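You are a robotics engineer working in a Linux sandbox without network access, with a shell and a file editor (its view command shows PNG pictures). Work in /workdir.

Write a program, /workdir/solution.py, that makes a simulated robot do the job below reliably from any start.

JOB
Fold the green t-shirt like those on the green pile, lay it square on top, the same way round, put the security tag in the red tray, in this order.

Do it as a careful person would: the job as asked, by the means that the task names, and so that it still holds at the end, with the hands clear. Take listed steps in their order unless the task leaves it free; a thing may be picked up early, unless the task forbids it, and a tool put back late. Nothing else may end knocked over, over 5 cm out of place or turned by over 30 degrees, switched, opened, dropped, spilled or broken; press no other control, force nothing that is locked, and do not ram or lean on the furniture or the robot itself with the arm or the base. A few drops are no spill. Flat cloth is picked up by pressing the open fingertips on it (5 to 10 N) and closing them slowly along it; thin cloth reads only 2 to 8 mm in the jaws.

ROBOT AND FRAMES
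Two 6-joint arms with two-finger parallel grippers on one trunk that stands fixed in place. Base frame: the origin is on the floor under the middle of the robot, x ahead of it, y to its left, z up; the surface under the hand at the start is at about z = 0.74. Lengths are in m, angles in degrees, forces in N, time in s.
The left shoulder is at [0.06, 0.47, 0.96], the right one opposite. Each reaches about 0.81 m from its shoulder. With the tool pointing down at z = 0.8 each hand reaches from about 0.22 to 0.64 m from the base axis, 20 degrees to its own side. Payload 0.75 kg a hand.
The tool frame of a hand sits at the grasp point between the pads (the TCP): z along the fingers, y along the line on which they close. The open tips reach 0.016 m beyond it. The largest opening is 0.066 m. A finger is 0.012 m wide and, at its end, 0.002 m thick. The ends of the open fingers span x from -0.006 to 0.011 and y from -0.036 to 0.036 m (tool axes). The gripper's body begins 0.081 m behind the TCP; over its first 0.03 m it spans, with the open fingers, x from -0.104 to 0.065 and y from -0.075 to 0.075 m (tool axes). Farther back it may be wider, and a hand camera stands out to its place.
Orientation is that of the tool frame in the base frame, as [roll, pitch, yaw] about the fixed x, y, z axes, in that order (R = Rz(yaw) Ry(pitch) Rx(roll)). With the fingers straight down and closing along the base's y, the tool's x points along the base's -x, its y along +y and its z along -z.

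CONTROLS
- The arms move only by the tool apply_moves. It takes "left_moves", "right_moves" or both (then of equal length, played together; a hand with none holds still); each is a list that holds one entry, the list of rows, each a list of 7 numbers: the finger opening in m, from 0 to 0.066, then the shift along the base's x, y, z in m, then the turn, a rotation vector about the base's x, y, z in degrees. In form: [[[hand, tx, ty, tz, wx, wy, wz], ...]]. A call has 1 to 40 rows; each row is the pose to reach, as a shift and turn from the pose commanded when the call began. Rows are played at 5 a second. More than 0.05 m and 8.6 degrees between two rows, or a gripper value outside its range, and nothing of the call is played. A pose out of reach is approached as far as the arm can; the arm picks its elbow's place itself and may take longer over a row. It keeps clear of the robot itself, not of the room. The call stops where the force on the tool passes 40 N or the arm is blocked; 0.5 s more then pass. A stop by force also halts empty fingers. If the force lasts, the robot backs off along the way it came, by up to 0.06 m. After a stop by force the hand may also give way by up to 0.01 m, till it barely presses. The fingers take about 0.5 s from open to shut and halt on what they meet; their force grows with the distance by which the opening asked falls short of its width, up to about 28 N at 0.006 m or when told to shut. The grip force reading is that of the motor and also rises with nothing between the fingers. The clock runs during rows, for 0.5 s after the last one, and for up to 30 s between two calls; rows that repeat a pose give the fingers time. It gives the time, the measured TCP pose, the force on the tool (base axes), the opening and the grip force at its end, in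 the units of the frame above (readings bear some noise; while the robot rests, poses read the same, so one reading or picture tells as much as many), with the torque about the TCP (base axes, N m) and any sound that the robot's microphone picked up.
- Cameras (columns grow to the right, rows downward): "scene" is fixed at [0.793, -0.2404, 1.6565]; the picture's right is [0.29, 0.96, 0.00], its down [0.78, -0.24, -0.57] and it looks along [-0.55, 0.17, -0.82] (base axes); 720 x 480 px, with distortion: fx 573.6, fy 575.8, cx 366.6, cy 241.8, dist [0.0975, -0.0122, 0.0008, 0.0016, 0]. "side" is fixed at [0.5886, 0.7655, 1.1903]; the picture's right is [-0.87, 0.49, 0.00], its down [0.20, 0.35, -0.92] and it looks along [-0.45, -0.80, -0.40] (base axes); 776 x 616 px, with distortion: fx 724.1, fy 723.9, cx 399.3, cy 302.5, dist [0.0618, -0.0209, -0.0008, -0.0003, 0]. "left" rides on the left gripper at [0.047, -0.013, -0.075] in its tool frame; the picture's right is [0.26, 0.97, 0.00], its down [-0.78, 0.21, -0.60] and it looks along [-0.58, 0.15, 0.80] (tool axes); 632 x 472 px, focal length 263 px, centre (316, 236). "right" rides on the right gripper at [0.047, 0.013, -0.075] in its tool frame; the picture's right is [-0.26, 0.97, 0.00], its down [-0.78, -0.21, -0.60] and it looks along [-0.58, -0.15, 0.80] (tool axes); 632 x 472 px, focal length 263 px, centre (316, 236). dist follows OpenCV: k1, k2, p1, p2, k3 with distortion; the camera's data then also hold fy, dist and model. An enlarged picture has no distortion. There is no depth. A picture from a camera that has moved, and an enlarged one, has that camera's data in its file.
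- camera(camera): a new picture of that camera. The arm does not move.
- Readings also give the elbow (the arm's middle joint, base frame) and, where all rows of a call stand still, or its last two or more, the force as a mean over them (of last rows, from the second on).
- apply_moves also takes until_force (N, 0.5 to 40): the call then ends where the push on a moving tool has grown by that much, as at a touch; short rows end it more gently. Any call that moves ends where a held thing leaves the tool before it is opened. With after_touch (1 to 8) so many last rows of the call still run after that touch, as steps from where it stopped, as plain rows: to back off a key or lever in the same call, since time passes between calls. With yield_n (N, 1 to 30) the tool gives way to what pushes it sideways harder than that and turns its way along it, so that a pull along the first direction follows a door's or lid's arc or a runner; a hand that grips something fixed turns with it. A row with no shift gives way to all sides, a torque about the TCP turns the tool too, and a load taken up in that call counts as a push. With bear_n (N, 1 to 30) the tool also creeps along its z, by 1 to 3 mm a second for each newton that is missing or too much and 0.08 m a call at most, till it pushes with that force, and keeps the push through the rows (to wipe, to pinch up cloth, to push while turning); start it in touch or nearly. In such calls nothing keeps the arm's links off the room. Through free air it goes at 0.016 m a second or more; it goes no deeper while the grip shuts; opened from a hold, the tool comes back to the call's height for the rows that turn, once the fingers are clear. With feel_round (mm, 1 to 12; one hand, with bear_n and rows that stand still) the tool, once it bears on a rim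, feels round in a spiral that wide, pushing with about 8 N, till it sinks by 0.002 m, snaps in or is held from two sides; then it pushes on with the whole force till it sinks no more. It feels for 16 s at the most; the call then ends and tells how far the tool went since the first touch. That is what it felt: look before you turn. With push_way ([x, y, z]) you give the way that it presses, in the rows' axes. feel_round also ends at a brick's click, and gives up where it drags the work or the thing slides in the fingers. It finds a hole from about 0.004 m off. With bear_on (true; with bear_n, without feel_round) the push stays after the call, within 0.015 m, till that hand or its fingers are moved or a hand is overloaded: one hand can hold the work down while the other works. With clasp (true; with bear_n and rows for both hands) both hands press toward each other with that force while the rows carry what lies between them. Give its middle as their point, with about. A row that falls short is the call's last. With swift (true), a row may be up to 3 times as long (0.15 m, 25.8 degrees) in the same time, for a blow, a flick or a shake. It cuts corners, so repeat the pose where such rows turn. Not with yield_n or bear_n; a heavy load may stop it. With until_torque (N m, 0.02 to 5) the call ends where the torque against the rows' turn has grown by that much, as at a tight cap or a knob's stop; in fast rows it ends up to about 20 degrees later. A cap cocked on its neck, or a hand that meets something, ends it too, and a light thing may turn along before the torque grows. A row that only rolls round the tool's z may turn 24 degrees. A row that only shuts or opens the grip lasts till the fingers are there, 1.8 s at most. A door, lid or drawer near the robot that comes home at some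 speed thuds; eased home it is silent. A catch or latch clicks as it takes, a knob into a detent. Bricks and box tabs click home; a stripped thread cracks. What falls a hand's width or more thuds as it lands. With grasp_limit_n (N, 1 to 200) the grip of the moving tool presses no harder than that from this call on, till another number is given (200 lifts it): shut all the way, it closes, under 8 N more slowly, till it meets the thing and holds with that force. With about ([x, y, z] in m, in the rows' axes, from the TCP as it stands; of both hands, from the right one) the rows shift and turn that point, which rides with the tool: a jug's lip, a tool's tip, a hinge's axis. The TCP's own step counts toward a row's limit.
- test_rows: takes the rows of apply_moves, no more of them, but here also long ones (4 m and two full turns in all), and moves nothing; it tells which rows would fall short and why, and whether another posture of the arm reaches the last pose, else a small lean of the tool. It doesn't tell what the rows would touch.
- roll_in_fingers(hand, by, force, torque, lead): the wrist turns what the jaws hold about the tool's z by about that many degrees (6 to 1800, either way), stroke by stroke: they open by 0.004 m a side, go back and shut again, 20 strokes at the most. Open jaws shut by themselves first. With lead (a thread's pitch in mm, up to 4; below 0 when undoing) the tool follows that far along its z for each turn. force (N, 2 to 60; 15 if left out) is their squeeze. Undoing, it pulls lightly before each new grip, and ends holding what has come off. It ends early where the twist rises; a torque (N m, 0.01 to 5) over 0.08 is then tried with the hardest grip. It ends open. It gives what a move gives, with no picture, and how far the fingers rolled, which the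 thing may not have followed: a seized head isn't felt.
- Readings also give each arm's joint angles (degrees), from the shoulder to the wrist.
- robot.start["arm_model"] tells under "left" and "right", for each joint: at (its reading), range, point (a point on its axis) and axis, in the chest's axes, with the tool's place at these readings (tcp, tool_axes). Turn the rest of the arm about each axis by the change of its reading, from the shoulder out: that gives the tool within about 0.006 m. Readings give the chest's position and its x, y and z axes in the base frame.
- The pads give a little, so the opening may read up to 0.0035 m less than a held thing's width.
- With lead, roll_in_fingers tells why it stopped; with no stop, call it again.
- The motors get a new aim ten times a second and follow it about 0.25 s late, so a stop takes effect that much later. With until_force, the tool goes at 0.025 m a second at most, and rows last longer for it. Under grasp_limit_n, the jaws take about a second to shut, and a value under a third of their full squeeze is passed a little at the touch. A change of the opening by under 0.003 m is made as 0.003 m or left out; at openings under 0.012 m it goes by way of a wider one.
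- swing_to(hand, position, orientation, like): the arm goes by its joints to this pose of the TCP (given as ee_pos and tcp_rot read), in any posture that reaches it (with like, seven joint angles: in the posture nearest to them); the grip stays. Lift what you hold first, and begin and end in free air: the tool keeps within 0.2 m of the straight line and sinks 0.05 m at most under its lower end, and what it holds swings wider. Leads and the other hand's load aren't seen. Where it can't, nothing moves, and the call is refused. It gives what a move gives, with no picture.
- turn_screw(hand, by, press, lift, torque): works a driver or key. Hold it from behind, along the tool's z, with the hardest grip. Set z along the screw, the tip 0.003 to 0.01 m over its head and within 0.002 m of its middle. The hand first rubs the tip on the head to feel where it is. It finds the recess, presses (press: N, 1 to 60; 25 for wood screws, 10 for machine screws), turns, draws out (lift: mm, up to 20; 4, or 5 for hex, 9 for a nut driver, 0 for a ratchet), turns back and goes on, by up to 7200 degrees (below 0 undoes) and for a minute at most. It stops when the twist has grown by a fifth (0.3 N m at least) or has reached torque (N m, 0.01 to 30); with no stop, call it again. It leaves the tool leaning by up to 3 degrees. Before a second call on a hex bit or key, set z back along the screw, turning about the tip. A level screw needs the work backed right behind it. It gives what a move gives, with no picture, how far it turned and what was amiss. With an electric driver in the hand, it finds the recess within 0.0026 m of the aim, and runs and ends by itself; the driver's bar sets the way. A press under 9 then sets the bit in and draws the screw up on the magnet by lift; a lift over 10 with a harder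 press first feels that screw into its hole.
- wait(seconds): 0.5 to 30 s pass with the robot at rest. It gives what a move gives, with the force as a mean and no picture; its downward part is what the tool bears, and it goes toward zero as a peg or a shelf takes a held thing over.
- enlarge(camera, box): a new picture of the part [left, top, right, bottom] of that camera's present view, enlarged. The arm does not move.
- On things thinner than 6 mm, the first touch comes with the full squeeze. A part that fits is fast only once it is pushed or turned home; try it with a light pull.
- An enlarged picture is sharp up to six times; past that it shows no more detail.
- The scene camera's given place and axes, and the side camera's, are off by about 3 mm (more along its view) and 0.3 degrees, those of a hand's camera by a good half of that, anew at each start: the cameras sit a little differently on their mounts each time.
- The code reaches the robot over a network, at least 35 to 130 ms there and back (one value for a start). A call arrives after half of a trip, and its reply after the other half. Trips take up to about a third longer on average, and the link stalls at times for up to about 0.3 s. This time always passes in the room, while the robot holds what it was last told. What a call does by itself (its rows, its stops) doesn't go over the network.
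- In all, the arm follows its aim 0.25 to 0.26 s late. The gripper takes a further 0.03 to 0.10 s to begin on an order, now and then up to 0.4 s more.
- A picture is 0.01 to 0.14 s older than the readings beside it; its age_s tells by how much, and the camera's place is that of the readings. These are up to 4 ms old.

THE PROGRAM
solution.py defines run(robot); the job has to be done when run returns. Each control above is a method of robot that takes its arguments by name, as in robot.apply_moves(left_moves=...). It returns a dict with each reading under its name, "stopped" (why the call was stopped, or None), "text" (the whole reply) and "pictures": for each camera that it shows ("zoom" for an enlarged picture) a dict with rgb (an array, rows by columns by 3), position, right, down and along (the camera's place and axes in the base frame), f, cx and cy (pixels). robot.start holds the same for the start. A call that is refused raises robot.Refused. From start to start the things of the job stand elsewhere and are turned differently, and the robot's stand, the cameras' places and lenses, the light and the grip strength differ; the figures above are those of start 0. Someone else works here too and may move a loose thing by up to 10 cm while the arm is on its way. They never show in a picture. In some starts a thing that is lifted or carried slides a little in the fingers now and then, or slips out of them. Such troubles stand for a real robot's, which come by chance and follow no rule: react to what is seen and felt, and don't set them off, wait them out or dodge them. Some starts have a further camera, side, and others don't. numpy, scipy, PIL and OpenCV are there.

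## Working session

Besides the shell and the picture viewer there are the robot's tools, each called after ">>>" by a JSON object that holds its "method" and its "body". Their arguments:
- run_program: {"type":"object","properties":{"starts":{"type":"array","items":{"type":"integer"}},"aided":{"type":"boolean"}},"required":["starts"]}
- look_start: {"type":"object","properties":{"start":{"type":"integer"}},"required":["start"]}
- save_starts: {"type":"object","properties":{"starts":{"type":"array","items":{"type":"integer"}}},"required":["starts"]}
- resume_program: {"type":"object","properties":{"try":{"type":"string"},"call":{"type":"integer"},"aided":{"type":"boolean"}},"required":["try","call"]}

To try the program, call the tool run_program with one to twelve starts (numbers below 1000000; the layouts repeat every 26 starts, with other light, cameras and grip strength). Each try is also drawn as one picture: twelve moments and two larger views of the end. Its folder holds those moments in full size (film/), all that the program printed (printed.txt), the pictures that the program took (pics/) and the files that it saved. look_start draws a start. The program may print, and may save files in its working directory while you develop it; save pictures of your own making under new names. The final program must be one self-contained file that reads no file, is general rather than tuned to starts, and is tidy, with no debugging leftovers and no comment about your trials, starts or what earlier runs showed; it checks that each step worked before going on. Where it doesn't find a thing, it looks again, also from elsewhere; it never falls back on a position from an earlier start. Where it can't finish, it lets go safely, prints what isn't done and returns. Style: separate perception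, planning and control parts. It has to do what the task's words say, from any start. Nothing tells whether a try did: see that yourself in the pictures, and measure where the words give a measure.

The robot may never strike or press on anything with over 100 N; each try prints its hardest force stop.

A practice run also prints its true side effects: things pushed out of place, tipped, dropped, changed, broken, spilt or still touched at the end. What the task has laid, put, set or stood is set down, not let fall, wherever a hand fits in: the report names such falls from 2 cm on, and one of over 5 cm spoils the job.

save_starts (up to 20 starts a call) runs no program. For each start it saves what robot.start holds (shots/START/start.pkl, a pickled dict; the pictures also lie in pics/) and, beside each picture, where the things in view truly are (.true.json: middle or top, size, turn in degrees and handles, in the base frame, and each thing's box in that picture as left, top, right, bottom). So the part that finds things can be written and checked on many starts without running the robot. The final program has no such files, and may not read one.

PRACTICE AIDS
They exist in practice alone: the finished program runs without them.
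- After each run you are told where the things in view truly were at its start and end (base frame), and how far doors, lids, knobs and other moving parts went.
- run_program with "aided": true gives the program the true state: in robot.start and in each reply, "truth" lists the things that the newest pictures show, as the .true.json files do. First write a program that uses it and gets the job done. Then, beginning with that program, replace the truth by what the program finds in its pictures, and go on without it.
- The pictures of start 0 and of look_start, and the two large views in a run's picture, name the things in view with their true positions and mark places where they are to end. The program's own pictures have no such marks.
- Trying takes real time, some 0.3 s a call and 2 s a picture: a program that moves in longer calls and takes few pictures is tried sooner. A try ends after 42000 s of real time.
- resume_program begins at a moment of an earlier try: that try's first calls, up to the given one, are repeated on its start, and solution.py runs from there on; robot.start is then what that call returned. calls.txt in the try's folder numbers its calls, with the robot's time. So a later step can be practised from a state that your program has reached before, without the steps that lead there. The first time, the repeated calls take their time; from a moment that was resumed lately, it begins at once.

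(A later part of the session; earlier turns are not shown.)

View /workdir/view/a.png

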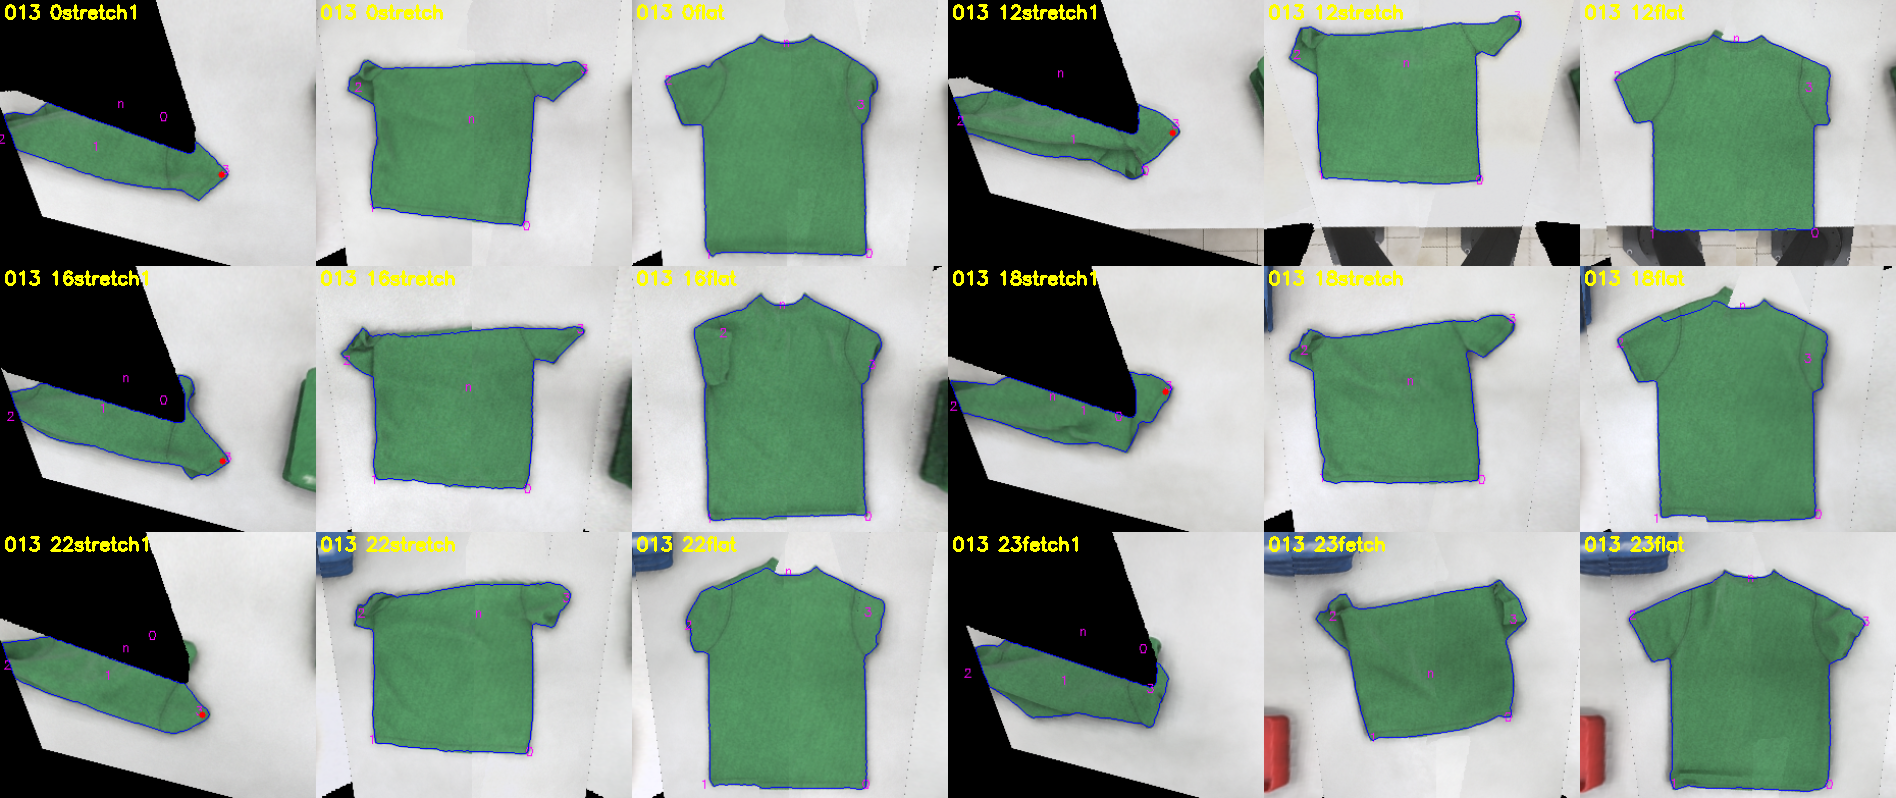

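```bash
cd /workdir; ls; ls src dev tools; wc -l src/*.py; cat src/e_job.py
```

```text
dev
old
pics
runs
shots
solution.py
src
start0
tools
view
dev:
base0.py
dbg.py
e6.py
e7.py
e8.py
hooks.py
resume.py
state.py
top.py
x1.py

src:
a_geometry.py
b_vision.py
c_plan.py
d_control.py
e_job.py

tools:
build.py
camerr.py
fitcal.py
lib.py
mock.py
mont.py
res.py
res_show.py
seq.py
show.py
  159 src/a_geometry.py
  500 src/b_vision.py
  261 src/c_plan.py
  245 src/d_control.py
  322 src/e_job.py
 1487 total


# ======================================================================
# The job
# ======================================================================

class Job:
    def __init__(self, robot):
        self.calibration = Calibration()
        self.arms = Arms(robot, self.calibration)
        self.eyes = Eyes(robot, self.arms, self.calibration)
        self.hands = Hands(self.arms, self.eyes)

    # ---------------------------------------------------------------- looking

    def survey(self):
        views = []
        for index, poses in enumerate(zip(*(survey_poses(hand) for hand in HANDS))):
            self.hands.travel(dict(zip(HANDS, poses)))
            views += [self.eyes.view(name) for name in list(HANDS) + (self.eyes.fixed if index == 3 else [])]
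        self.eyes.learn_fingers(views)
        self.calibration.fit(views, 0.09)
        self.table = Table(*table_edges(views))
        views = [view for view in views if view.name in HANDS]
        self.pile = find_pile(views)
        self.tray, self.tag = self.calibration.things["tray"], self.calibration.things["tag"]
        self.cloth = self.cloth_in(views)

    def views_of(self, x, y):
        """Pictures of a place from above, by the hands that reach there."""
        hands = [hand for hand in HANDS if y * SIDE[hand] > -0.2]
        views = []
        if len(hands) == 2:
            for lean in (0.0, 27.0):
                views += self.hands.views({hand: Hold((x, y + 0.19 * SIDE[hand], 1.08 + lean / 900.0), -98.0 * SIDE[hand], lean)
                                           for hand in HANDS})
        else:
            for aside, yaw in ((-0.09, -60.0), (0.07, 30.0)):
                views += self.hands.views({hand: Hold((max(x - 0.06, 0.3), y - aside * SIDE[hand], 1.08), yaw * SIDE[hand])
                                           for hand in hands})
        return views

    def cloth_in(self, views):
        return find_cloth(views, [block(PILE_SIZE[0] + 0.035, PILE_SIZE[1] + 0.03, self.pile, PILE_TOP + 0.003)])

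    def look(self, spot=None):
        """Looks at the shirt anew."""
        x, y = self.table.spread[:2] - [SHIRT_LENGTH / 2, 0.0] if spot is None else spot[:2]
        self.cloth = self.cloth_in(self.views_of(x, np.clip(y, -0.15, 0.15)))
        return self.cloth

    def find(self, kind, near, views=()):
        """The tray or the tag: in some pictures, else looked for around its last place, else all over the table."""
        state = find_thing(views, kind, near)
        if state is None:
            state = find_thing(self.views_of(*near[:2]), kind, near)
        for y in (-0.45, 0.0, 0.35):
            if state is None:
                state = find_thing(self.views_of(0.45, y), kind)
        if state is None:
            raise Trouble(f"the {kind} is not to be seen")
        return state

    # ---------------------------------------------------------------- the tray, the tag and the pile

    def move_tray(self, goal):
        """Lifts the tray a little by its left wall and sets it down in another frame; returns where it stood."""
        def wall(frame):
            return at(placed([0.0, TRAY_SIZE[1] / 2 - 0.003], frame), TABLE_Z + 0.013)

        for _ in range(3):
            before = self.tray = np.r_[self.tray[:2], wrap(2 * self.tray[2]) / 2]
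            self.hands.travel({"left": carrying("left", wall(before) + 0.14 * UP, before[2]), "right": self.hands.resting("right")},
                              {"left": 0.04, "right": OPEN})
            self.tray = self.find("tray", before, [self.eyes.view("left")])
            if distance(self.tray[:2], before[:2]) < 0.02:
                break
        start = np.r_[self.tray[:2], wrap(2 * self.tray[2]) / 2]
        goal = np.r_[goal[:2], start[2] + wrap(2 * (goal[2] - start[2])) / 2]
        self.hands.grasp("left", wall(start), start[2], 0.0005)
        self.hands.must({"left": [to(carrying("left", wall(frame) + rise * UP, frame[2]), None, speed)
                                  for frame, rise, speed in ((start, 0.012, 0.1), (goal, 0.012, 0.2), (goal, 0.0, 0.1))]})
        self.hands.holding = set()
        self.hands.must({"left": [Step(grip=0.035), Step(), to(carrying("left", wall(goal) + 0.06 * UP, goal[2]))]}, grasp_limit_n=200)
        self.hands.yaw["left"] = goal[2]
        self.tray = goal
        return start

    def move_tag(self, hand, goal, floor=0.0, end_yaw=None):
        for _ in range(3):
            before = self.tag
            yaw = -90.0 * SIDE[hand] if before[0] < 0.33 else heading(hand, before)
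            self.hands.travel({hand: carrying(hand, at(before, TABLE_Z + 0.12), yaw), OTHER[hand]: self.hands.resting(OTHER[hand])})
            self.tag = self.find("tag", before, [self.eyes.view(hand)])
            if distance(self.tag[:2], before[:2]) < 0.02:
                break
        self.hands.grasp(hand, at(self.tag, TABLE_Z + 0.001), yaw, 0.03)
        lifted = self.arms.tip(hand)
        end_yaw = (-90.0 * SIDE[hand] if goal[0] < 0.33 else heading(hand, goal)) if end_yaw is None else end_yaw
        self.hands.carry({hand: [at(lifted, TABLE_Z + 0.1), Hold(at(goal, TABLE_Z + 0.1), end_yaw), at(goal, TABLE_Z + 0.04)]}, 0.2)
        self.hands.set_down(hand, at(goal, TABLE_Z + floor), 0.06)
        self.tag = np.r_[goal[:2], 0.0]

    def move_pile(self, goal, top=PILE_TOP):
        if distance(goal[:2], self.pile[:2]) > 0.012:
            self.hands.slide(self.pile, goal[:2] + 0.015 * unit(goal[:2] - self.pile[:2]), top, wrap(goal[2] - self.pile[2]))
            self.pile = goal

    def look_at_pile(self):
        self.pile = find_pile(self.views_of(*self.pile[:2]))

    def make_room(self):
        """Moves the tray, the tag and the pile out of the shirt's way."""
        self.pile_home, self.tray_home = self.pile, None
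        berth = self.table.tray_berth(self.tray)
        if berth is not None:
            self.tray_home = self.move_tray(berth)
        aside = self.table.pile_berth(self.pile)
        berth = self.table.tag_berth(self.tag, [self.pile, aside, self.table.pile_dock(aside)])
        if berth is not None:
            self.move_tag("right", berth)
        if distance(aside[:2], self.pile[:2]) > 0.012:
            self.move_pile(aside)
            self.look_at_pile()

    # ---------------------------------------------------------------- spreading

    def take(self, plan, opening=0.036):
        """Pinches the shirt as a plan says; looks and plans anew if it has moved or is missed."""
        for attempt in range(3):
            pinches = plan(self.cloth)
            if not pinches or None in pinches:
                raise Trouble("the shirt is out of reach")
            views = self.hands.hover(pinches, opening)
            if attempt or all(self.cloth.still_in(view, pinch.spot) for view, pinch in zip(views, pinches)):
                if self.hands.pinch(pinches, opening):
                    return pinches
            if self.hands.holding:
                break
            self.look(self.cloth.centre)
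        raise Trouble("the shirt could not be pinched")

    def fetch(self, tip):
        """Slides the heap so that a tip of it comes within the left hand's reach."""
        spot = points_of(self.cloth.field < 0.8 * self.cloth.field.min()).mean(0)
        goal = spot + [max(0.5, self.table.near + 0.22), self.table.y + 0.05] - tip
        self.hands.slide(spot, goal, TABLE_Z + 0.025)
        self.look(goal)

    def stretch(self):
        """Hangs the shirt from a tip, takes the tip farthest from that too, and lays it out between them."""
        def by_tip(hand, tip):
            return pinch_at(hand, tip + 0.012 * self.cloth.inward(tip))

        first = by_tip("left", self.cloth.tips()[0])
        if first is None or first.lean > 30.0:
            self.fetch(self.cloth.tips()[0])
        first, = self.take(lambda cloth: [by_tip("left", cloth.tips()[0])], 0.044)
        x, y = max(0.48, self.table.near + 0.2), self.table.y
        self.hands.carry({"left": [at(first.spot, 0.9), (x, y - 0.08, 1.23), (x, y - 0.1, 1.19),
                                   (x, y + 0.06, 0.98), (x, y + 0.27, 0.8)]})
        self.cloth = self.cloth_in(self.hands.views({"right": Hold((x - 0.15, y - 0.16, 1.08), 0.0)}))
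        held = self.arms.tip("left")[:2]
        second, = self.take(lambda cloth: [by_tip("right", max(cloth.outline, key=lambda p: distance(p, held) - 0.35 * p[0]))], 0.044)
        half = min(0.22, distance(second.spot[:2], held) / 2 + 0.025)
        start = max(self.table.near + 0.02, 0.27)
        path = ((x - 0.06, 0.95), (start, 1.1), (start, 1.06), (start + 0.15, 0.92), (start + 0.35, 0.765))
        self.hands.carry({hand: [(ahead, y + SIDE[hand] * half, z) for ahead, z in path] for hand in HANDS})
        self.hands.release(opening=0.04)

    def hem(self):
        """The frame of the hem, if it lies straight and toward the robot."""
        misfit, hem = min([item for item in self.cloth.hems() if abs(wrap(item[1][2])) < 40], key=lambda item: item[0],
                          default=(1.0, None))
        return hem if misfit < 0.008 else None

    def lay_by_hem(self, hem):
        """Lifts the shirt by the corners of its hem and draws it out flat toward the robot."""
        self.take(lambda cloth: hem_pinches(cloth, hem))
        span = HEM_WIDTH - 0.034
        y, end = self.table.y, self.table.spread[0] - SHIRT_LENGTH + 0.02
        top = TABLE_Z + SHIRT_LENGTH + 0.025
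        far, farther = farthest_for_both(y, span, top), farthest_for_both(y, span, top - 0.06)
        path = ((hem[0] + 0.05, 0.86, 0), (far - 0.2, top - 0.1, 0), (far - 0.1, top, 0), (far, top, 0),
                (farther, top - 0.06, 0), ((farther + end) / 2 + 0.02, 0.93, 20), (end + 0.05, 0.785, 15),
                (end, TABLE_Z + 0.015, 0))
        self.hands.carry({hand: [Hold((x, y + SIDE[hand] * span / 2, z), -90.0 * SIDE[hand], lean, 0.0)
                                 for x, z, lean in path] for hand in HANDS})
        self.hands.release((-0.008, 0.0))

    def spread(self):
        """Works on the shirt until it lies flat, face down, with its hem toward the robot; returns its frame."""
        for _ in range(4):
            hem = self.hem()
            if hem is None:
                self.stretch()
            else:
                self.lay_by_hem(hem)
            cloth = self.look()
            if hem is not None:
                frame = cloth.fit(cloth.collar_end(self.table.spread))
                if cloth.share(placed(SHIRT_OUTLINE, frame)) > 0.84 and not cloth.printed:
                    return frame
        raise Trouble("the shirt did not spread")

    # ---------------------------------------------------------------- folding

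    def fold_in(self, frame, side, part, height):
        """Folds in what stands out on a part of one side; tells whether anything did."""
        move = side_fold(self.cloth, frame, side, part, self.table.near)
        if move is None:
            return False
        pinch, goal = move
        self.take(lambda cloth: [pinch])
        start, goal = self.arms.tip(pinch.hand), at(goal, TABLE_Z + height)
        self.hands.carry({pinch.hand: arc(start, goal, max(RISE * distance(start, goal), 0.025))}, 0.16)
        self.hands.release(WIPE * unit(goal - start)[:2])
        self.look()
        return True

    def fold_sides(self, frame):
        folded = set()
        for side, part in ORDER:
            if part is HEM and side > 0 and frame[0] - SHIRT_LENGTH < self.table.near - 0.015:
                frame = self.push_on(frame, folded)
            if self.fold_in(frame, side, part, 0.03 if side < 0 and part is not HEM else 0.018):
                folded |= {side} if part is SLEEVE else set()
                frame = self.cloth.fit(frame, folded)
        return frame

    def push_on(self, frame, folded):
        """Slides a shirt whose hem hangs over the table's edge onto the table."""
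        shift = np.array([self.table.near + 0.03 - (frame[0] - SHIRT_LENGTH), 0.0])
        spot = placed([-0.14, 0.0], frame)
        spot[0] = min(spot[0], 0.61 - shift[0])
        self.hands.slide(spot, spot + shift, TABLE_Z + 0.015)
        return self.look().fit(frame + np.r_[shift, 0.0], folded)

    def fold_half(self, frame):
        """Lays the hem on the shoulders; returns the frame of the package, x toward its collar."""
        frame, _ = self.cloth.strip(frame)
        hems = end_spots(self.cloth, frame, -0.38, -1, 0.01)
        shoulders = end_spots(self.cloth, frame, -0.07, 1, 0.02)
        self.take(lambda cloth: pinch_pair({hand: placed(hems[hand], frame) for hand in HANDS}, frame[2]))
        middle, half = (shoulders["left"] + shoulders["right"]) / 2, (hems["left"][1] - hems["right"][1]) / 2
        back = np.clip(placed(middle, frame)[0] - 0.645, 0.0, 0.1)
        paths = {}
        for hand in HANDS:
            start = at(placed(hems[hand] - [back, 0.0], frame), TABLE_Z + 0.015)
            goal = at(placed(middle + [-back, SIDE[hand] * half], frame), TABLE_Z + 0.025)
            paths[hand] = [leaning_apart(hand, point, frame[2]) for point in [start] + arc(start, goal, HALF_RISE, 8)]
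        self.hands.carry(paths, 0.14)
        self.hands.release(0.012 * direction(frame[2]))
        return self.look(placed([-0.12 - back, 0.0], frame)).box(frame[2])[0]

    def turn_round(self, package):
        """Slides the package nearer and turns it until its open end faces the robot; returns its frame, x toward the crease."""
        self.hands.slide(package, self.table.turning, TABLE_Z + 0.012)
        package = self.look(self.table.turning).box(package[2])[0]
        turn = wrap(0.3 * self.pile[2] - package[2]) + 180.0
        self.hands.slide(package, self.table.turning, TABLE_Z + 0.012, 1.08 * (turn if turn < 180.0 else turn - 360.0))
        return self.look(self.table.turning).box(0.3 * self.pile[2])

    def lay_on_pile(self, package, size):
        """Lifts the package by the corners of its open end and drapes it on the pile, collar side up."""
        spots = end_spots(self.cloth, package, -0.05, -1, 0.012)
        self.take(lambda cloth: pinch_pair({hand: placed(spots[hand], package) for hand in HANDS}, package[2]), 0.044)
        middle, half = (spots["left"] + spots["right"]) / 2, (spots["left"][1] - spots["right"][1]) / 2
        length = size[0] / 2 - middle[0]
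        high = PILE_TOP + length + 0.03
        lift = [(package, middle[0] + u * length, middle[1], TABLE_Z + z * length) for u, z in ((0.04, 0.2), (0.3, 0.65), (0.7, 0.98))]
        end = PILE_SIZE[0] / 2 - 0.035
        foot = end - length - DRAPE_BACK
        over = [(package, middle[0] + 0.8 * length, middle[1], high), (self.pile, foot, 0.0, high)]
        self.carry_pair(lift + over, half, 0.16)
        self.hanging()
        drape = [(self.pile, foot + u * (end - foot), 0.0, PILE_TOP + 0.015 + z * length) for u, z in DRAPE]
        self.carry_pair(drape, half, 0.12)
        self.hands.release(0.015 * direction(self.pile[2]), 0.03)

    def hanging(self):
        pass

    def carry_pair(self, path, half, speed):
        """Carries cloth between both hands along points (frame, u, v, z)."""
        self.hands.carry({hand: [leaning_apart(hand, at(placed([u, v + SIDE[hand] * half], frame), z), frame[2])
                                 for frame, u, v, z in path] for hand in HANDS}, speed)

    def check_stack(self):
        return self.views_of(*self.pile[:2])

    def do(self):
        self.survey()
        self.make_room()
        package = self.fold_half(self.fold_sides(self.spread()))
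        package, size = self.turn_round(package)
        self.move_pile(self.table.pile_dock(self.pile, rectangle(*size, package)))
        self.look_at_pile()
        self.lay_on_pile(package, size)
        self.check_stack()
        self.move_pile(self.pile_home, PILE_TOP + 0.012)
        self.check_stack()
        if self.tray_home is not None:
            self.move_tray(self.tray_home)
        self.move_tag("right", np.array([max(0.35, self.table.near + 0.06), min(0.0, self.tray[1] - 0.15)]))
        self.tray = self.find("tray", self.tray)
        self.move_tag("left", self.tray, 0.003, wrap(2 * self.tray[2] + 180.0) / 2)
        self.hands.travel({hand: self.hands.resting(hand) for hand in HANDS})


RISE, WIPE, HALF_RISE, DRAPE_BACK = 0.4, 0.012, 0.15, 0.0
DRAPE = ((0.03, 0.9), (0.25, 0.76), (0.55, 0.52), (0.82, 0.24), (1.0, 0.0))
ORDER = [(1, SLEEVE), (-1, SLEEVE), (1, HEM), (-1, HEM), (1, ANYWHERE), (-1, ANYWHERE)]


def run(robot):
    job = Job(robot)
    try:
        job.do()
    except Trouble as trouble:
        job.hands.let_go()
        print("Not done:", trouble)
```

```bash
cd /workdir; cat src/c_plan.py src/d_control.py
```

```text
# ======================================================================
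# Planning: postures
# ======================================================================

Pinch = namedtuple("Pinch", "hand spot yaw lean cost")
Hold = namedtuple("Hold", "tip yaw lean lean_to", defaults=(None, 0.0, None))
GRIPPER_BODY = np.array([[x, y, -0.081] for x in (-0.104, 0.065) for y in (-0.075, 0.075)]
                        + [[0.07, y, -0.06] for y in (-0.035, 0.035)])


def looking(hand, position, target, yaw):
    """The tool pose at a position that has a target in the clear part of its camera's picture."""
    sight = np.asarray(target) - position
    lean = np.degrees(np.arctan2(np.hypot(sight[0], sight[1]), -sight[2]))
    return Pose(np.asarray(position, float), tool(yaw, lean, bearing(sight)) @ rot_y(3.0))


def survey_poses(hand):
    """Varied postures from which a hand's camera sees the table."""
    side = SIDE[hand]
    places = (((0.34, 0.16, 1.17), (0.42, 0.05), 0), ((0.30, 0.34, 1.12), (0.48, 0.15), -35),
              ((0.34, 0.52, 1.15), (0.38, 0.35), 10), ((0.52, 0.46, 1.12), (0.60, 0.42), 0),
              ((0.50, 0.26, 1.06), (0.47, 0.28), -45), ((0.40, 0.30, 1.05), (0.38, 0.12), 25),
              ((0.45, 0.17, 1.15), (0.62, 0.08), 0))
    return [looking(hand, np.array([p[0], side * p[1], p[2]]), at((t[0], side * t[1]), TABLE_Z), side * yaw)
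            for p, t, yaw in places]


def tip_pose(tip, R):
    return Pose(np.asarray(tip, float) - TIP * R[:, 2], R)


def pinch_at(hand, spot, closing=None, slack=90.0, z=TABLE_Z, best_lean=5.0):
    """The Pinch with both fingertips on a spot that closes within slack of a heading; None if out of reach."""
    outward = heading(hand, spot)
    if distance(spot, SHOULDER[hand][:2]) > 0.76:
        return None
    closing = outward + 90.0 if closing is None else closing
    options = []
    for yaw in outward + wrap(closing - 90.0 + np.arange(0.0, 360.0, 10.0) - outward):
        off = abs((yaw - closing) % 180.0 - 90.0)
        if off <= slack and abs(yaw - outward) < 125.0:
            options += [(abs(lean - best_lean) / 30.0 + off / max(slack, 20.0) + abs(yaw - outward) / 300.0, yaw, lean)
                        for lean in np.arange(-30.0, 45.1, 5.0)]
    for cost, yaw, lean in sorted(options):
        if min(leeway(hand, tip_pose(at(spot, height), tool(yaw, lean))) for height in (z - 0.003, z + 0.04)) > 1.0:
            return Pinch(hand, at(spot, z), yaw, lean, cost)
    return None


def pinch_pair(spots, closing, z=TABLE_Z):
    """Pinches of both hands at their spots, leaning apart as far as the grippers need; None if there are none."""
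    needed = (0.225 - distance(*spots.values())) / 0.0022
    for best_lean in np.arange(5.0, 40.1, 5.0):
        pinches = [pinch_at(hand, spots[hand], closing, 30.0, z, best_lean) for hand in HANDS]
        if None not in pinches and sum(pinch.lean for pinch in pinches) >= needed:
            return pinches
    return None


def leaning_apart(hand, tip, axis, ahead=0.0):
    """The Hold at a point that closes along an axis, its fingers pointing toward the other hand and ahead."""
    for inward in (30.0, 25.0, 20.0, 15.0):
        lean = np.array([ahead, -SIDE[hand] * inward])
        hold = Hold(tip, axis - 90.0 * SIDE[hand], float(np.linalg.norm(lean)), axis + bearing(lean))
        if leeway(hand, carrying(hand, *hold)) > 1.0:
            break
    return hold


def pressing(start, end, z, turn=0.0):
    """The nearer hand and its poses, fingertips level, that go from one point to another as they turn."""
    _, hand, outward = min(max((distance(point, SHOULDER[hand][:2]), hand, heading(hand, point)) for point in (start, end))
                                for hand in HANDS)
    poses = []
    for part in np.linspace(0.0, 1.0, 5):
        options = [tip_pose(at(start + (end - start) * part, z), tool(outward + (part - 0.5) * turn, lean))
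                   for lean in np.arange(0.0, 45.1, 5.0)]
        options = [pose for pose in options if min(leeway(hand, pose), leeway(hand, Pose(pose.p + 0.03 * UP, pose.R))) > 2.0]
        if not options:
            raise Trouble("a thing to be slid is out of reach")
        poses.append(options[0])
    return hand, poses


def reaches(hand, tip):
    return leeway(hand, carrying(hand, tip, heading(hand, tip))) > 1.0


def carrying(hand, tip, yaw, lean=0.0, lean_to=None):
    return within_reach(hand, tip, tool(yaw, lean, lean_to))


def raised(hand, pose, by, aside=(0.0, 0.0)):
    return within_reach(hand, pose.p + TIP * pose.R[:, 2] + at(aside, by), pose.R)


def within_reach(hand, tip, wish):
    """The pose with the fingertips at a point, leaning outward from the one wished as far as the reach asks."""
    outward = heading(hand, tip)
    best, most = None, -np.inf
    for tilt in sorted(np.arange(-40.0, 111.0, 5.0), key=abs):
        pose = tip_pose(tip, turn_matrix(at(-across(direction(outward)), 0.0) * tilt) @ wish)
        room = min(leeway(hand, pose), 1000.0 * (clearance(pose) - TABLE_Z))
        if room > 3.0:
            return pose
        shortfall = room - 1000.0 * max(0.0, distance(pose.p - WRIST * pose.R[:, 2], SHOULDER[hand]) - 0.6)
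        if shortfall > most:
            best, most = pose, shortfall
    return best


def clearance(pose):
    """The height of the lowest point of the gripper's body and camera."""
    return float((GRIPPER_BODY @ pose.R[2]).min() + pose.p[2])


def arc(start, end, rise, count=6):
    """Points on a flattened half circle from one point to another."""
    return [start + (end - start) * (1 - np.cos(angle)) / 2 + UP * rise * np.sin(angle)
            for angle in np.linspace(0.0, np.pi, count + 1)[1:]]


# ======================================================================
# Planning: the use of the table
# ======================================================================

SHIRT_OUTLINE = both_halves(HALF_SHIRT)
TABLE_LENGTH = 1.29


def hull(*polygons):
    return cv2.convexHull(np.vstack(polygons).astype(np.float32))[:, 0].astype(float)


def gap(polygon, other):
    """The least distance from a polygon to the outline of another; negative where they overlap."""
    contour = np.asarray(polygon, np.float32) * 1000.0
    return min(-cv2.pointPolygonTest(contour, tuple(1000.0 * point), True)
               for point in along_path(np.vstack([other, other[:1]]))) / 1000.0


def shoulders_on(pile):
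    """Where the hands hold the folded shirt when it lies on a pile."""
    return {hand: at(placed([0.09, 0.07 * SIDE[hand]], pile), PILE_TOP + 0.02) for hand in HANDS}


class Table:
    """Where the shirt is worked on, and where the other things stand meanwhile."""

    def __init__(self, near_edge, left_edge):
        self.near, self.left, self.right = near_edge, left_edge, left_edge - TABLE_LENGTH
        self.y = min(max(0.015, self.right + 0.55), left_edge - 0.41)
        self.spread = np.array([(max(near_edge + 0.012, 0.265) if near_edge < 0.285 else 0.27) + SHIRT_LENGTH, self.y, 0.0])
        self.turning = np.array([max(0.4, near_edge + 0.15), self.y + 0.12, 0.0])
        self.swept = hull(placed(SHIRT_OUTLINE, self.spread), rectangle(0.02, 0.38, (0.27, self.y, 0.0)))

    def tray_berth(self, tray):
        """Where the tray is out of the shirt's way; None if it is so already."""
        if tray[1] > self.y and gap(hull(self.swept, self.turning[:2] + 0.15 * RIM), rectangle(*TRAY_SIZE[:2], tray)) > 0.04:
            return None
        return np.array([max(self.near + 0.1, 0.33), min(self.left - 0.07, self.y + 0.38), 0.0])

    def pile_berth(self, pile):
        """Where the pile is out of the shirt's way: as near its place as may be."""
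        for y in np.arange(pile[1], min(pile[1], self.right + 0.125) - 0.005, -0.01):
            berth = np.array([pile[0], y, pile[2]])
            if gap(self.swept, rectangle(*PILE_SIZE, berth)) > 0.025:
                break
        return berth

    def pile_dock(self, pile, package=None):
        """The nearest place for the pile at which both hands can lay the folded shirt on it."""
        package = rectangle(*PILE_SIZE, self.turning) if package is None else package
        places = [np.array([x, y, pile[2] + turn]) for x in np.arange(max(self.near + 0.15, 0.4), 0.58, 0.02)
                  for y in np.arange(-0.24, -0.03, 0.02) for turn in (0.0, np.clip(5.0 - pile[2], -20.0, 20.0))]

        def shortfall(place):
            reach = max(distance(tip[:2], SHOULDER[hand][:2]) for hand, tip in shoulders_on(place).items())
            return max(reach - 0.71, 0.0) + 3.0 * max(0.04 - gap(package, rectangle(*PILE_SIZE, place)), 0.0)

        return min(places, key=lambda place: 20.0 * shortfall(place) + distance(place[:2], pile[:2])
                   + abs(place[2] - pile[2]) / 60.0)

    def tag_berth(self, tag, piles):
        """The nearest spot where the tag is clear of the shirt and of the pile's way; None if it is so already."""
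        taken = (self.swept, hull(*[rectangle(*PILE_SIZE, pile) for pile in piles]))

        def room(spot):
            return min(gap(polygon, spot + TAG_RADIUS * RIM) for polygon in taken)

        if room(tag[:2]) > 0.025:
            return None
        spots = [np.array([x, y]) for x in np.arange(max(self.near + 0.04, 0.29), 0.6, 0.02)
                 for y in np.arange(max(self.right + 0.05, -0.75), -0.25, 0.02)]
        return min(spots, key=lambda spot: 20.0 * max(0.045 - room(spot), 0.0) + distance(spot, tag[:2]))


# ======================================================================
# Planning: how the shirt is folded
# ======================================================================

SLEEVE, HEM, ANYWHERE = (-0.22, 0.0, -0.12, 0.35), (-0.6, -0.3, -0.39, 0.8), (-0.6, 0.0, -0.2, 0.0)


def farthest_for_both(y, span, z):
    """The largest x at which both hands reach their ends of a span."""
    return next((x for x in np.arange(0.74, 0.4, -0.01)
                 if all(reaches(hand, np.array([x, y + SIDE[hand] * span / 2, z])) for hand in HANDS)), 0.4)


def hem_pinches(cloth, hem):
    """Pinches at both corners of the spread shirt's hem."""
    corners = {hand: cloth.corner(np.r_[placed([0.0, SIDE[hand] * HEM_WIDTH / 2], hem), hem[2]],
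                                  np.array([-1.0, SIDE[hand]])) for hand in HANDS}
    return pinch_pair({hand: placed([0.01, -0.02 * SIDE[hand]], (*corners[hand], hem[2])) for hand in HANDS}, hem[2])


def end_spots(cloth, frame, u, way, inset):
    """Spots in a frame, just inside both corners of the end of a strip that lies one way from u."""
    spots = {}
    for hand in HANDS:
        v = cloth.edge(frame, (u, 0.0), (0.0, SIDE[hand]))[1] - 0.022 * SIDE[hand]
        spots[hand] = cloth.edge(frame, (u - 0.04 * way, v), (way, 0.0)) - [inset * way, 0.0]
    return spots


def side_fold(cloth, frame, side, part, near_edge):
    """(Pinch, goal) that folds in what stands out on a part of one side of the strip; None if nothing does."""
    low, high, best, weight = part
    local = seen_from(cloth.outline, frame)
    out = np.where((low < local[:, 0]) & (local[:, 0] < high) & (cloth.outline[:, 0] > near_edge + 0.018),
                   side * local[:, 1] - FOLD, -1.0)
    if out.max() < 0.014:
        return None
    merit = out - weight * np.abs(local[:, 0] - best)
    options = []
    for index in [i for i in np.argsort(-merit) if out[i] > 0.4 * out.max()][:240:4]:
        spot = cloth.outline[index] + 0.011 * cloth.inward(cloth.outline[index])
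        u, v = seen_from(spot, frame)
        depth = 2 * FOLD + 0.005 - side * v
        if u < -0.25:
            u, depth = max(u - HEM_PULL * (part is HEM), 0.012 - SHIRT_LENGTH), min(depth, HEM_GOAL)
        for back in (0.0, 0.015, 0.03):
            goal = placed([u - back, side * depth], frame)
            goal[0] = max(goal[0], 0.268)
            for hand in HANDS:
                pinch = reaches(hand, at(goal, TABLE_Z + 0.03)) and pinch_at(hand, spot, frame[2] + 90.0, 60.0)
                if pinch:
                    strain = max(0.0, distance(goal, SHOULDER[hand][:2]) - 0.62)
                    options.append((0.008 * pinch.cost + 0.15 * strain + 0.4 * back - merit[index], pinch, goal))
        if len(options) > 12:
            break
    if not options:
        raise Trouble("a side of the shirt is out of reach")
    return min(options, key=lambda option: option[0])[1:]


HEM_GOAL, HEM_PULL = 0.038, 0.02


# ======================================================================
# Control: the arms and the cameras
# ======================================================================

Step = namedtuple("Step", "p R grip speed", defaults=(None, None, None, 0.24))
ROW_TIME = 0.2


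class Arms:
    """Moves the hands to true poses and keeps track of what they were last told."""

    def __init__(self, robot, calibration):
        self.robot, self.calibration = robot, calibration
        self.state = robot.start
        self.aim = {hand: self.read(hand) for hand in HANDS}
        self.grip = {hand: OPEN for hand in HANDS}

    def read(self, hand):
        turn = Rotation.from_euler("xyz", self.state[hand + "_tcp_rot"], degrees=True)
        return Pose(np.array(self.state[hand + "_ee_pos"]), turn.as_matrix())

    def pose(self, hand):
        return self.calibration.arms[hand].true(self.read(hand))

    def goal(self, hand):
        return self.calibration.arms[hand].true(self.aim[hand])

    def tip(self, hand):
        pose = self.pose(hand)
        return pose.p + TIP * pose.R[:, 2]

    def width(self, hand):
        return self.state[hand + "_width"]

    def rows(self, steps):
        """Read-frame poses and openings, row by row, for lists of steps that the hands take together."""
        poses = {hand: self.goal(hand) for hand in steps}
        rows = {hand: [] for hand in steps}
        for together in zip(*steps.values()):
            count, legs = 1, {}
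            for hand, step in zip(steps, together):
                start = poses[hand]
                end = Pose(start.p if step.p is None else np.asarray(step.p, float),
                           start.R if step.R is None else step.R)
                turn = turn_vector(end.R @ start.R.T)
                count = max(count, distance(end.p, start.p) / (step.speed * ROW_TIME), np.linalg.norm(turn) / 7.8)
                legs[hand], poses[hand] = (start, end.p - start.p, turn), end
                if step.grip is not None:
                    self.grip[hand] = step.grip
            count = int(np.ceil(count - 1e-6))
            for hand, (start, shift, turn) in legs.items():
                for part in np.arange(1, count + 1) / count:
                    pose = Pose(start.p + shift * part, turn_matrix(turn * part) @ start.R)
                    rows[hand].append((self.calibration.arms[hand].read(pose), self.grip[hand]))
        return self.spaced(rows)

    def spaced(self, rows):
        """The same rows, with more between those that lie too far apart."""
        result = {hand: [] for hand in rows}
        last = {hand: self.aim[hand] for hand in rows}
        for together in zip(*rows.values()):
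            legs = {hand: (pose.p - last[hand].p, turn_vector(pose.R @ last[hand].R.T), grip)
                    for hand, (pose, grip) in zip(rows, together)}
            count = max(int(max(np.linalg.norm(shift) / 0.0498, np.linalg.norm(turn) / 8.5)) + 1
                        for shift, turn, _ in legs.values())
            for hand, (shift, turn, grip) in legs.items():
                result[hand] += [(Pose(last[hand].p + shift * part, turn_matrix(turn * part) @ last[hand].R), grip)
                                 for part in np.arange(1, count + 1) / count]
                last[hand] = result[hand][-1][0]
        return result

    def move(self, steps, **options):
        """Plays {hand: [Step, ...]}; returns why it stopped, or None."""
        rows = self.rows(steps)
        for first in range(0, len(next(iter(rows.values()))), 40):
            moves = {hand + "_moves": [[[float(grip), *map(float, pose.p - self.aim[hand].p),
                                         *map(float, turn_vector(pose.R @ self.aim[hand].R.T))]
                                        for pose, grip in rows[hand][first:first + 40]]] for hand in rows}
            self.state = self.robot.apply_moves(**moves, **options)
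            lost = self.state["stopped"] or "bear_n" in options
            for hand in rows:
                self.aim[hand] = rows[hand][first:first + 40][-1][0]
                self.take_up(hand, 1.0 if lost else 0.4)
            if self.state["stopped"]:
                break
        return self.state["stopped"]

    def take_up(self, hand, share):
        """Moves the pose that a hand is believed to be told toward the one that it reads."""
        aim, read = self.aim[hand], self.read(hand)
        self.aim[hand] = Pose(aim.p + share * (read.p - aim.p),
                              turn_matrix(share * turn_vector(read.R @ aim.R.T)) @ aim.R)

    def go(self, hand, *steps, **options):
        return self.move({hand: list(steps)}, **options)


class Eyes:
    """Takes pictures and gives them their true camera poses."""

    def __init__(self, robot, arms, calibration):
        self.robot, self.arms, self.calibration = robot, arms, calibration
        self.fixed = [name for name in ("scene", "side") if name in robot.start["pictures"]]
        self.fingers = {}

    def view(self, name):
        picture = self.robot.camera(camera=name)["pictures"][name]
        view = View(name, picture, self.arms.read(name) if name in HANDS else None)
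        view.pose = self.calibration.camera(view)
        if name in self.fingers:
            view.hide(self.fingers[name])
        return view

    def learn_fingers(self, views):
        """The open fingers are what stays dark in all pictures of a hand's camera."""
        for hand in HANDS:
            own = [view for view in views if view.name == hand]
            dark = np.max([view.image.max(2) for view in own], axis=0) < 0.45
            self.fingers[hand] = grown(opened(dark, 2), 4)
            for view in own:
                view.hide(self.fingers[hand])


def to(pose, grip=None, speed=0.24):
    return Step(pose.p, pose.R, grip, speed)


class Hands:
    """What the hands do with things: look at them, pinch, carry and let go."""

    SAFE_Z = TABLE_Z + 0.14

    def __init__(self, arms, eyes):
        self.arms, self.eyes = arms, eyes
        self.yaw = {hand: 0.0 for hand in HANDS}
        self.holding = set()

    def must(self, steps, **options):
        stopped = self.arms.move(steps, **options)
        if stopped:
            raise Trouble(stopped)

    def travel(self, poses, grip=OPEN):
        """Takes empty hands to poses, rising clear of the table's things first."""
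        steps = {}
        for hand, pose in poses.items():
            now = self.arms.goal(hand)
            tip = now.p + TIP * now.R[:, 2]
            low = tip[2] < self.SAFE_Z - 0.01
            steps[hand] = [to(raised(hand, now, self.SAFE_Z - tip[2]) if low else now),
                           to(pose, grip[hand] if isinstance(grip, dict) else grip)]
        self.must(steps)

    def resting(self, hand):
        return carrying(hand, np.array([0.33, 0.4 * SIDE[hand], 1.06]), 0.0)

    def views(self, holds):
        """Pictures from hands that stand as some Holds say."""
        self.travel({hand: carrying(hand, np.asarray(hold.tip, float), *hold[1:]) for hand, hold in holds.items()})
        return [self.eyes.view(hand) for hand in holds]

    def hover(self, pinches, opening):
        """Brings hands over their spots while an idle hand gets out of the way; returns what they see."""
        poses = {hand: self.resting(hand) for hand in HANDS if hand not in self.holding}
        for pinch in pinches:
            poses[pinch.hand] = carrying(pinch.hand, pinch.spot + 0.1 * UP, pinch.yaw, pinch.lean)
            self.yaw[pinch.hand] = pinch.yaw
        self.travel(poses, {hand: opening if hand in [p.hand for p in pinches] else OPEN for hand in poses})
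        return [self.eyes.view(pinch.hand) for pinch in pinches]

    def pinch(self, pinches, opening):
        """Presses the open fingertips on cloth and closes them slowly along it; lets go again unless all hold."""
        self.must({p.hand: [to(tip_pose(p.spot + height * UP, tool(p.yaw, p.lean)), None, speed)
                            for height, speed in ((0.035, 0.2), (0.003, 0.1))] for p in pinches})
        self.must({p.hand: [Step(grip=part * opening) for part in (1, 1, 0.75, 0.5, 0.25, 0, 0)] for p in pinches},
                  bear_n=6, push_way=[0, 0, -1])
        hands = {p.hand for p in pinches}
        self.holding |= hands
        if min(self.arms.width(hand) for hand in hands) > 0.001:
            return True
        self.release(opening=opening, hands=hands)
        return False

    def check_hold(self):
        for hand in self.holding:
            if self.arms.width(hand) < 0.001:
                raise Trouble(f"the {hand} hand holds no cloth")

    def carry(self, paths, speed=0.24, **options):
        """Moves holding hands through lists of Holds, or of points for their fingertips."""
        steps = {hand: [] for hand in paths}
        for hand, path in paths.items():
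            for hold in path:
                hold = hold if isinstance(hold, Hold) else Hold(hold)
                self.yaw[hand] = self.yaw[hand] if hold.yaw is None else hold.yaw
                steps[hand].append(to(carrying(hand, np.asarray(hold.tip, float), self.yaw[hand], *hold[2:]), None, speed))
        self.must(steps, **options)
        self.check_hold()

    def release(self, away=(0.0, 0.0), opening=0.026, hands=None):
        """Opens holding hands and draws them off the cloth."""
        hands = hands or self.holding
        self.holding = self.holding - hands
        self.must({hand: [Step(grip=opening), Step(), Step(self.arms.goal(hand).p + at(away, 0.012), speed=0.1),
                          to(raised(hand, self.arms.goal(hand), 0.1, away))] for hand in hands})

    def let_go(self):
        """After trouble: lays down over the table what a hand may still hold, and lifts both hands clear."""
        for hand in [hand for hand in self.holding if self.arms.width(hand) > 0.001]:
            tip = self.arms.tip(hand)
            if tip[2] > TABLE_Z + 0.05:
                spot = np.array([0.45, 0.08 * SIDE[hand]])
                self.arms.go(OTHER[hand], to(self.resting(OTHER[hand])))
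                self.arms.go(hand, *[to(carrying(hand, at(spot, z), self.yaw[hand])) for z in (tip[2], TABLE_Z + 0.04)])
        self.holding = set()
        self.arms.move({hand: [Step(grip=0.056), Step(), to(raised(hand, self.arms.goal(hand), 0.05))] for hand in HANDS},
                       grasp_limit_n=200)

    def slide(self, start, end, z, turn=0.0):
        """Presses the open fingertips on a soft thing of height z and slides and turns it on the table."""
        hand, poses = pressing(np.asarray(start[:2]), np.asarray(end[:2]), z, turn)
        self.travel({hand: raised(hand, poses[0], 0.1), OTHER[hand]: self.resting(OTHER[hand])})
        self.must({hand: [to(raised(hand, poses[0], 0.03)), to(poses[0], None, 0.08)]})
        self.must({hand: [Step()] * 3 + [to(pose, None, 0.1) for pose in poses[1:]] + [Step()]},
                  bear_n=4, push_way=[0, 0, -1])
        self.must({hand: [to(raised(hand, self.arms.goal(hand), height), None, 0.15) for height in (0.03, 0.1)]})

    def grasp(self, hand, tip, yaw, least):
        """Lowers the open hand about a rigid thing, closes it gently and checks that it holds it."""
        self.must({hand: [to(carrying(hand, tip + 0.04 * UP, yaw)), to(carrying(hand, tip, yaw), None, 0.08), Step()]})
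        self.must({hand: [Step(grip=0.0), Step()]}, grasp_limit_n=14)
        self.yaw[hand] = yaw
        self.holding = {hand}
        if self.arms.width(hand) < least:
            raise Trouble(f"the {hand} hand closed on nothing")

    def set_down(self, hand, tip, opening):
        """Lowers a rigid thing until it stands, opens the hand and lifts it off."""
        self.must({hand: [to(carrying(hand, tip + 0.004 * UP, self.yaw[hand]), None, 0.08)]})
        self.must({hand: [Step()] * 3}, bear_n=1, push_way=[0, 0, -1])
        self.holding = set()
        self.must({hand: [Step(grip=opening), Step(), to(raised(hand, self.arms.goal(hand), 0.06), None, 0.15)]},
                  grasp_limit_n=200)
```

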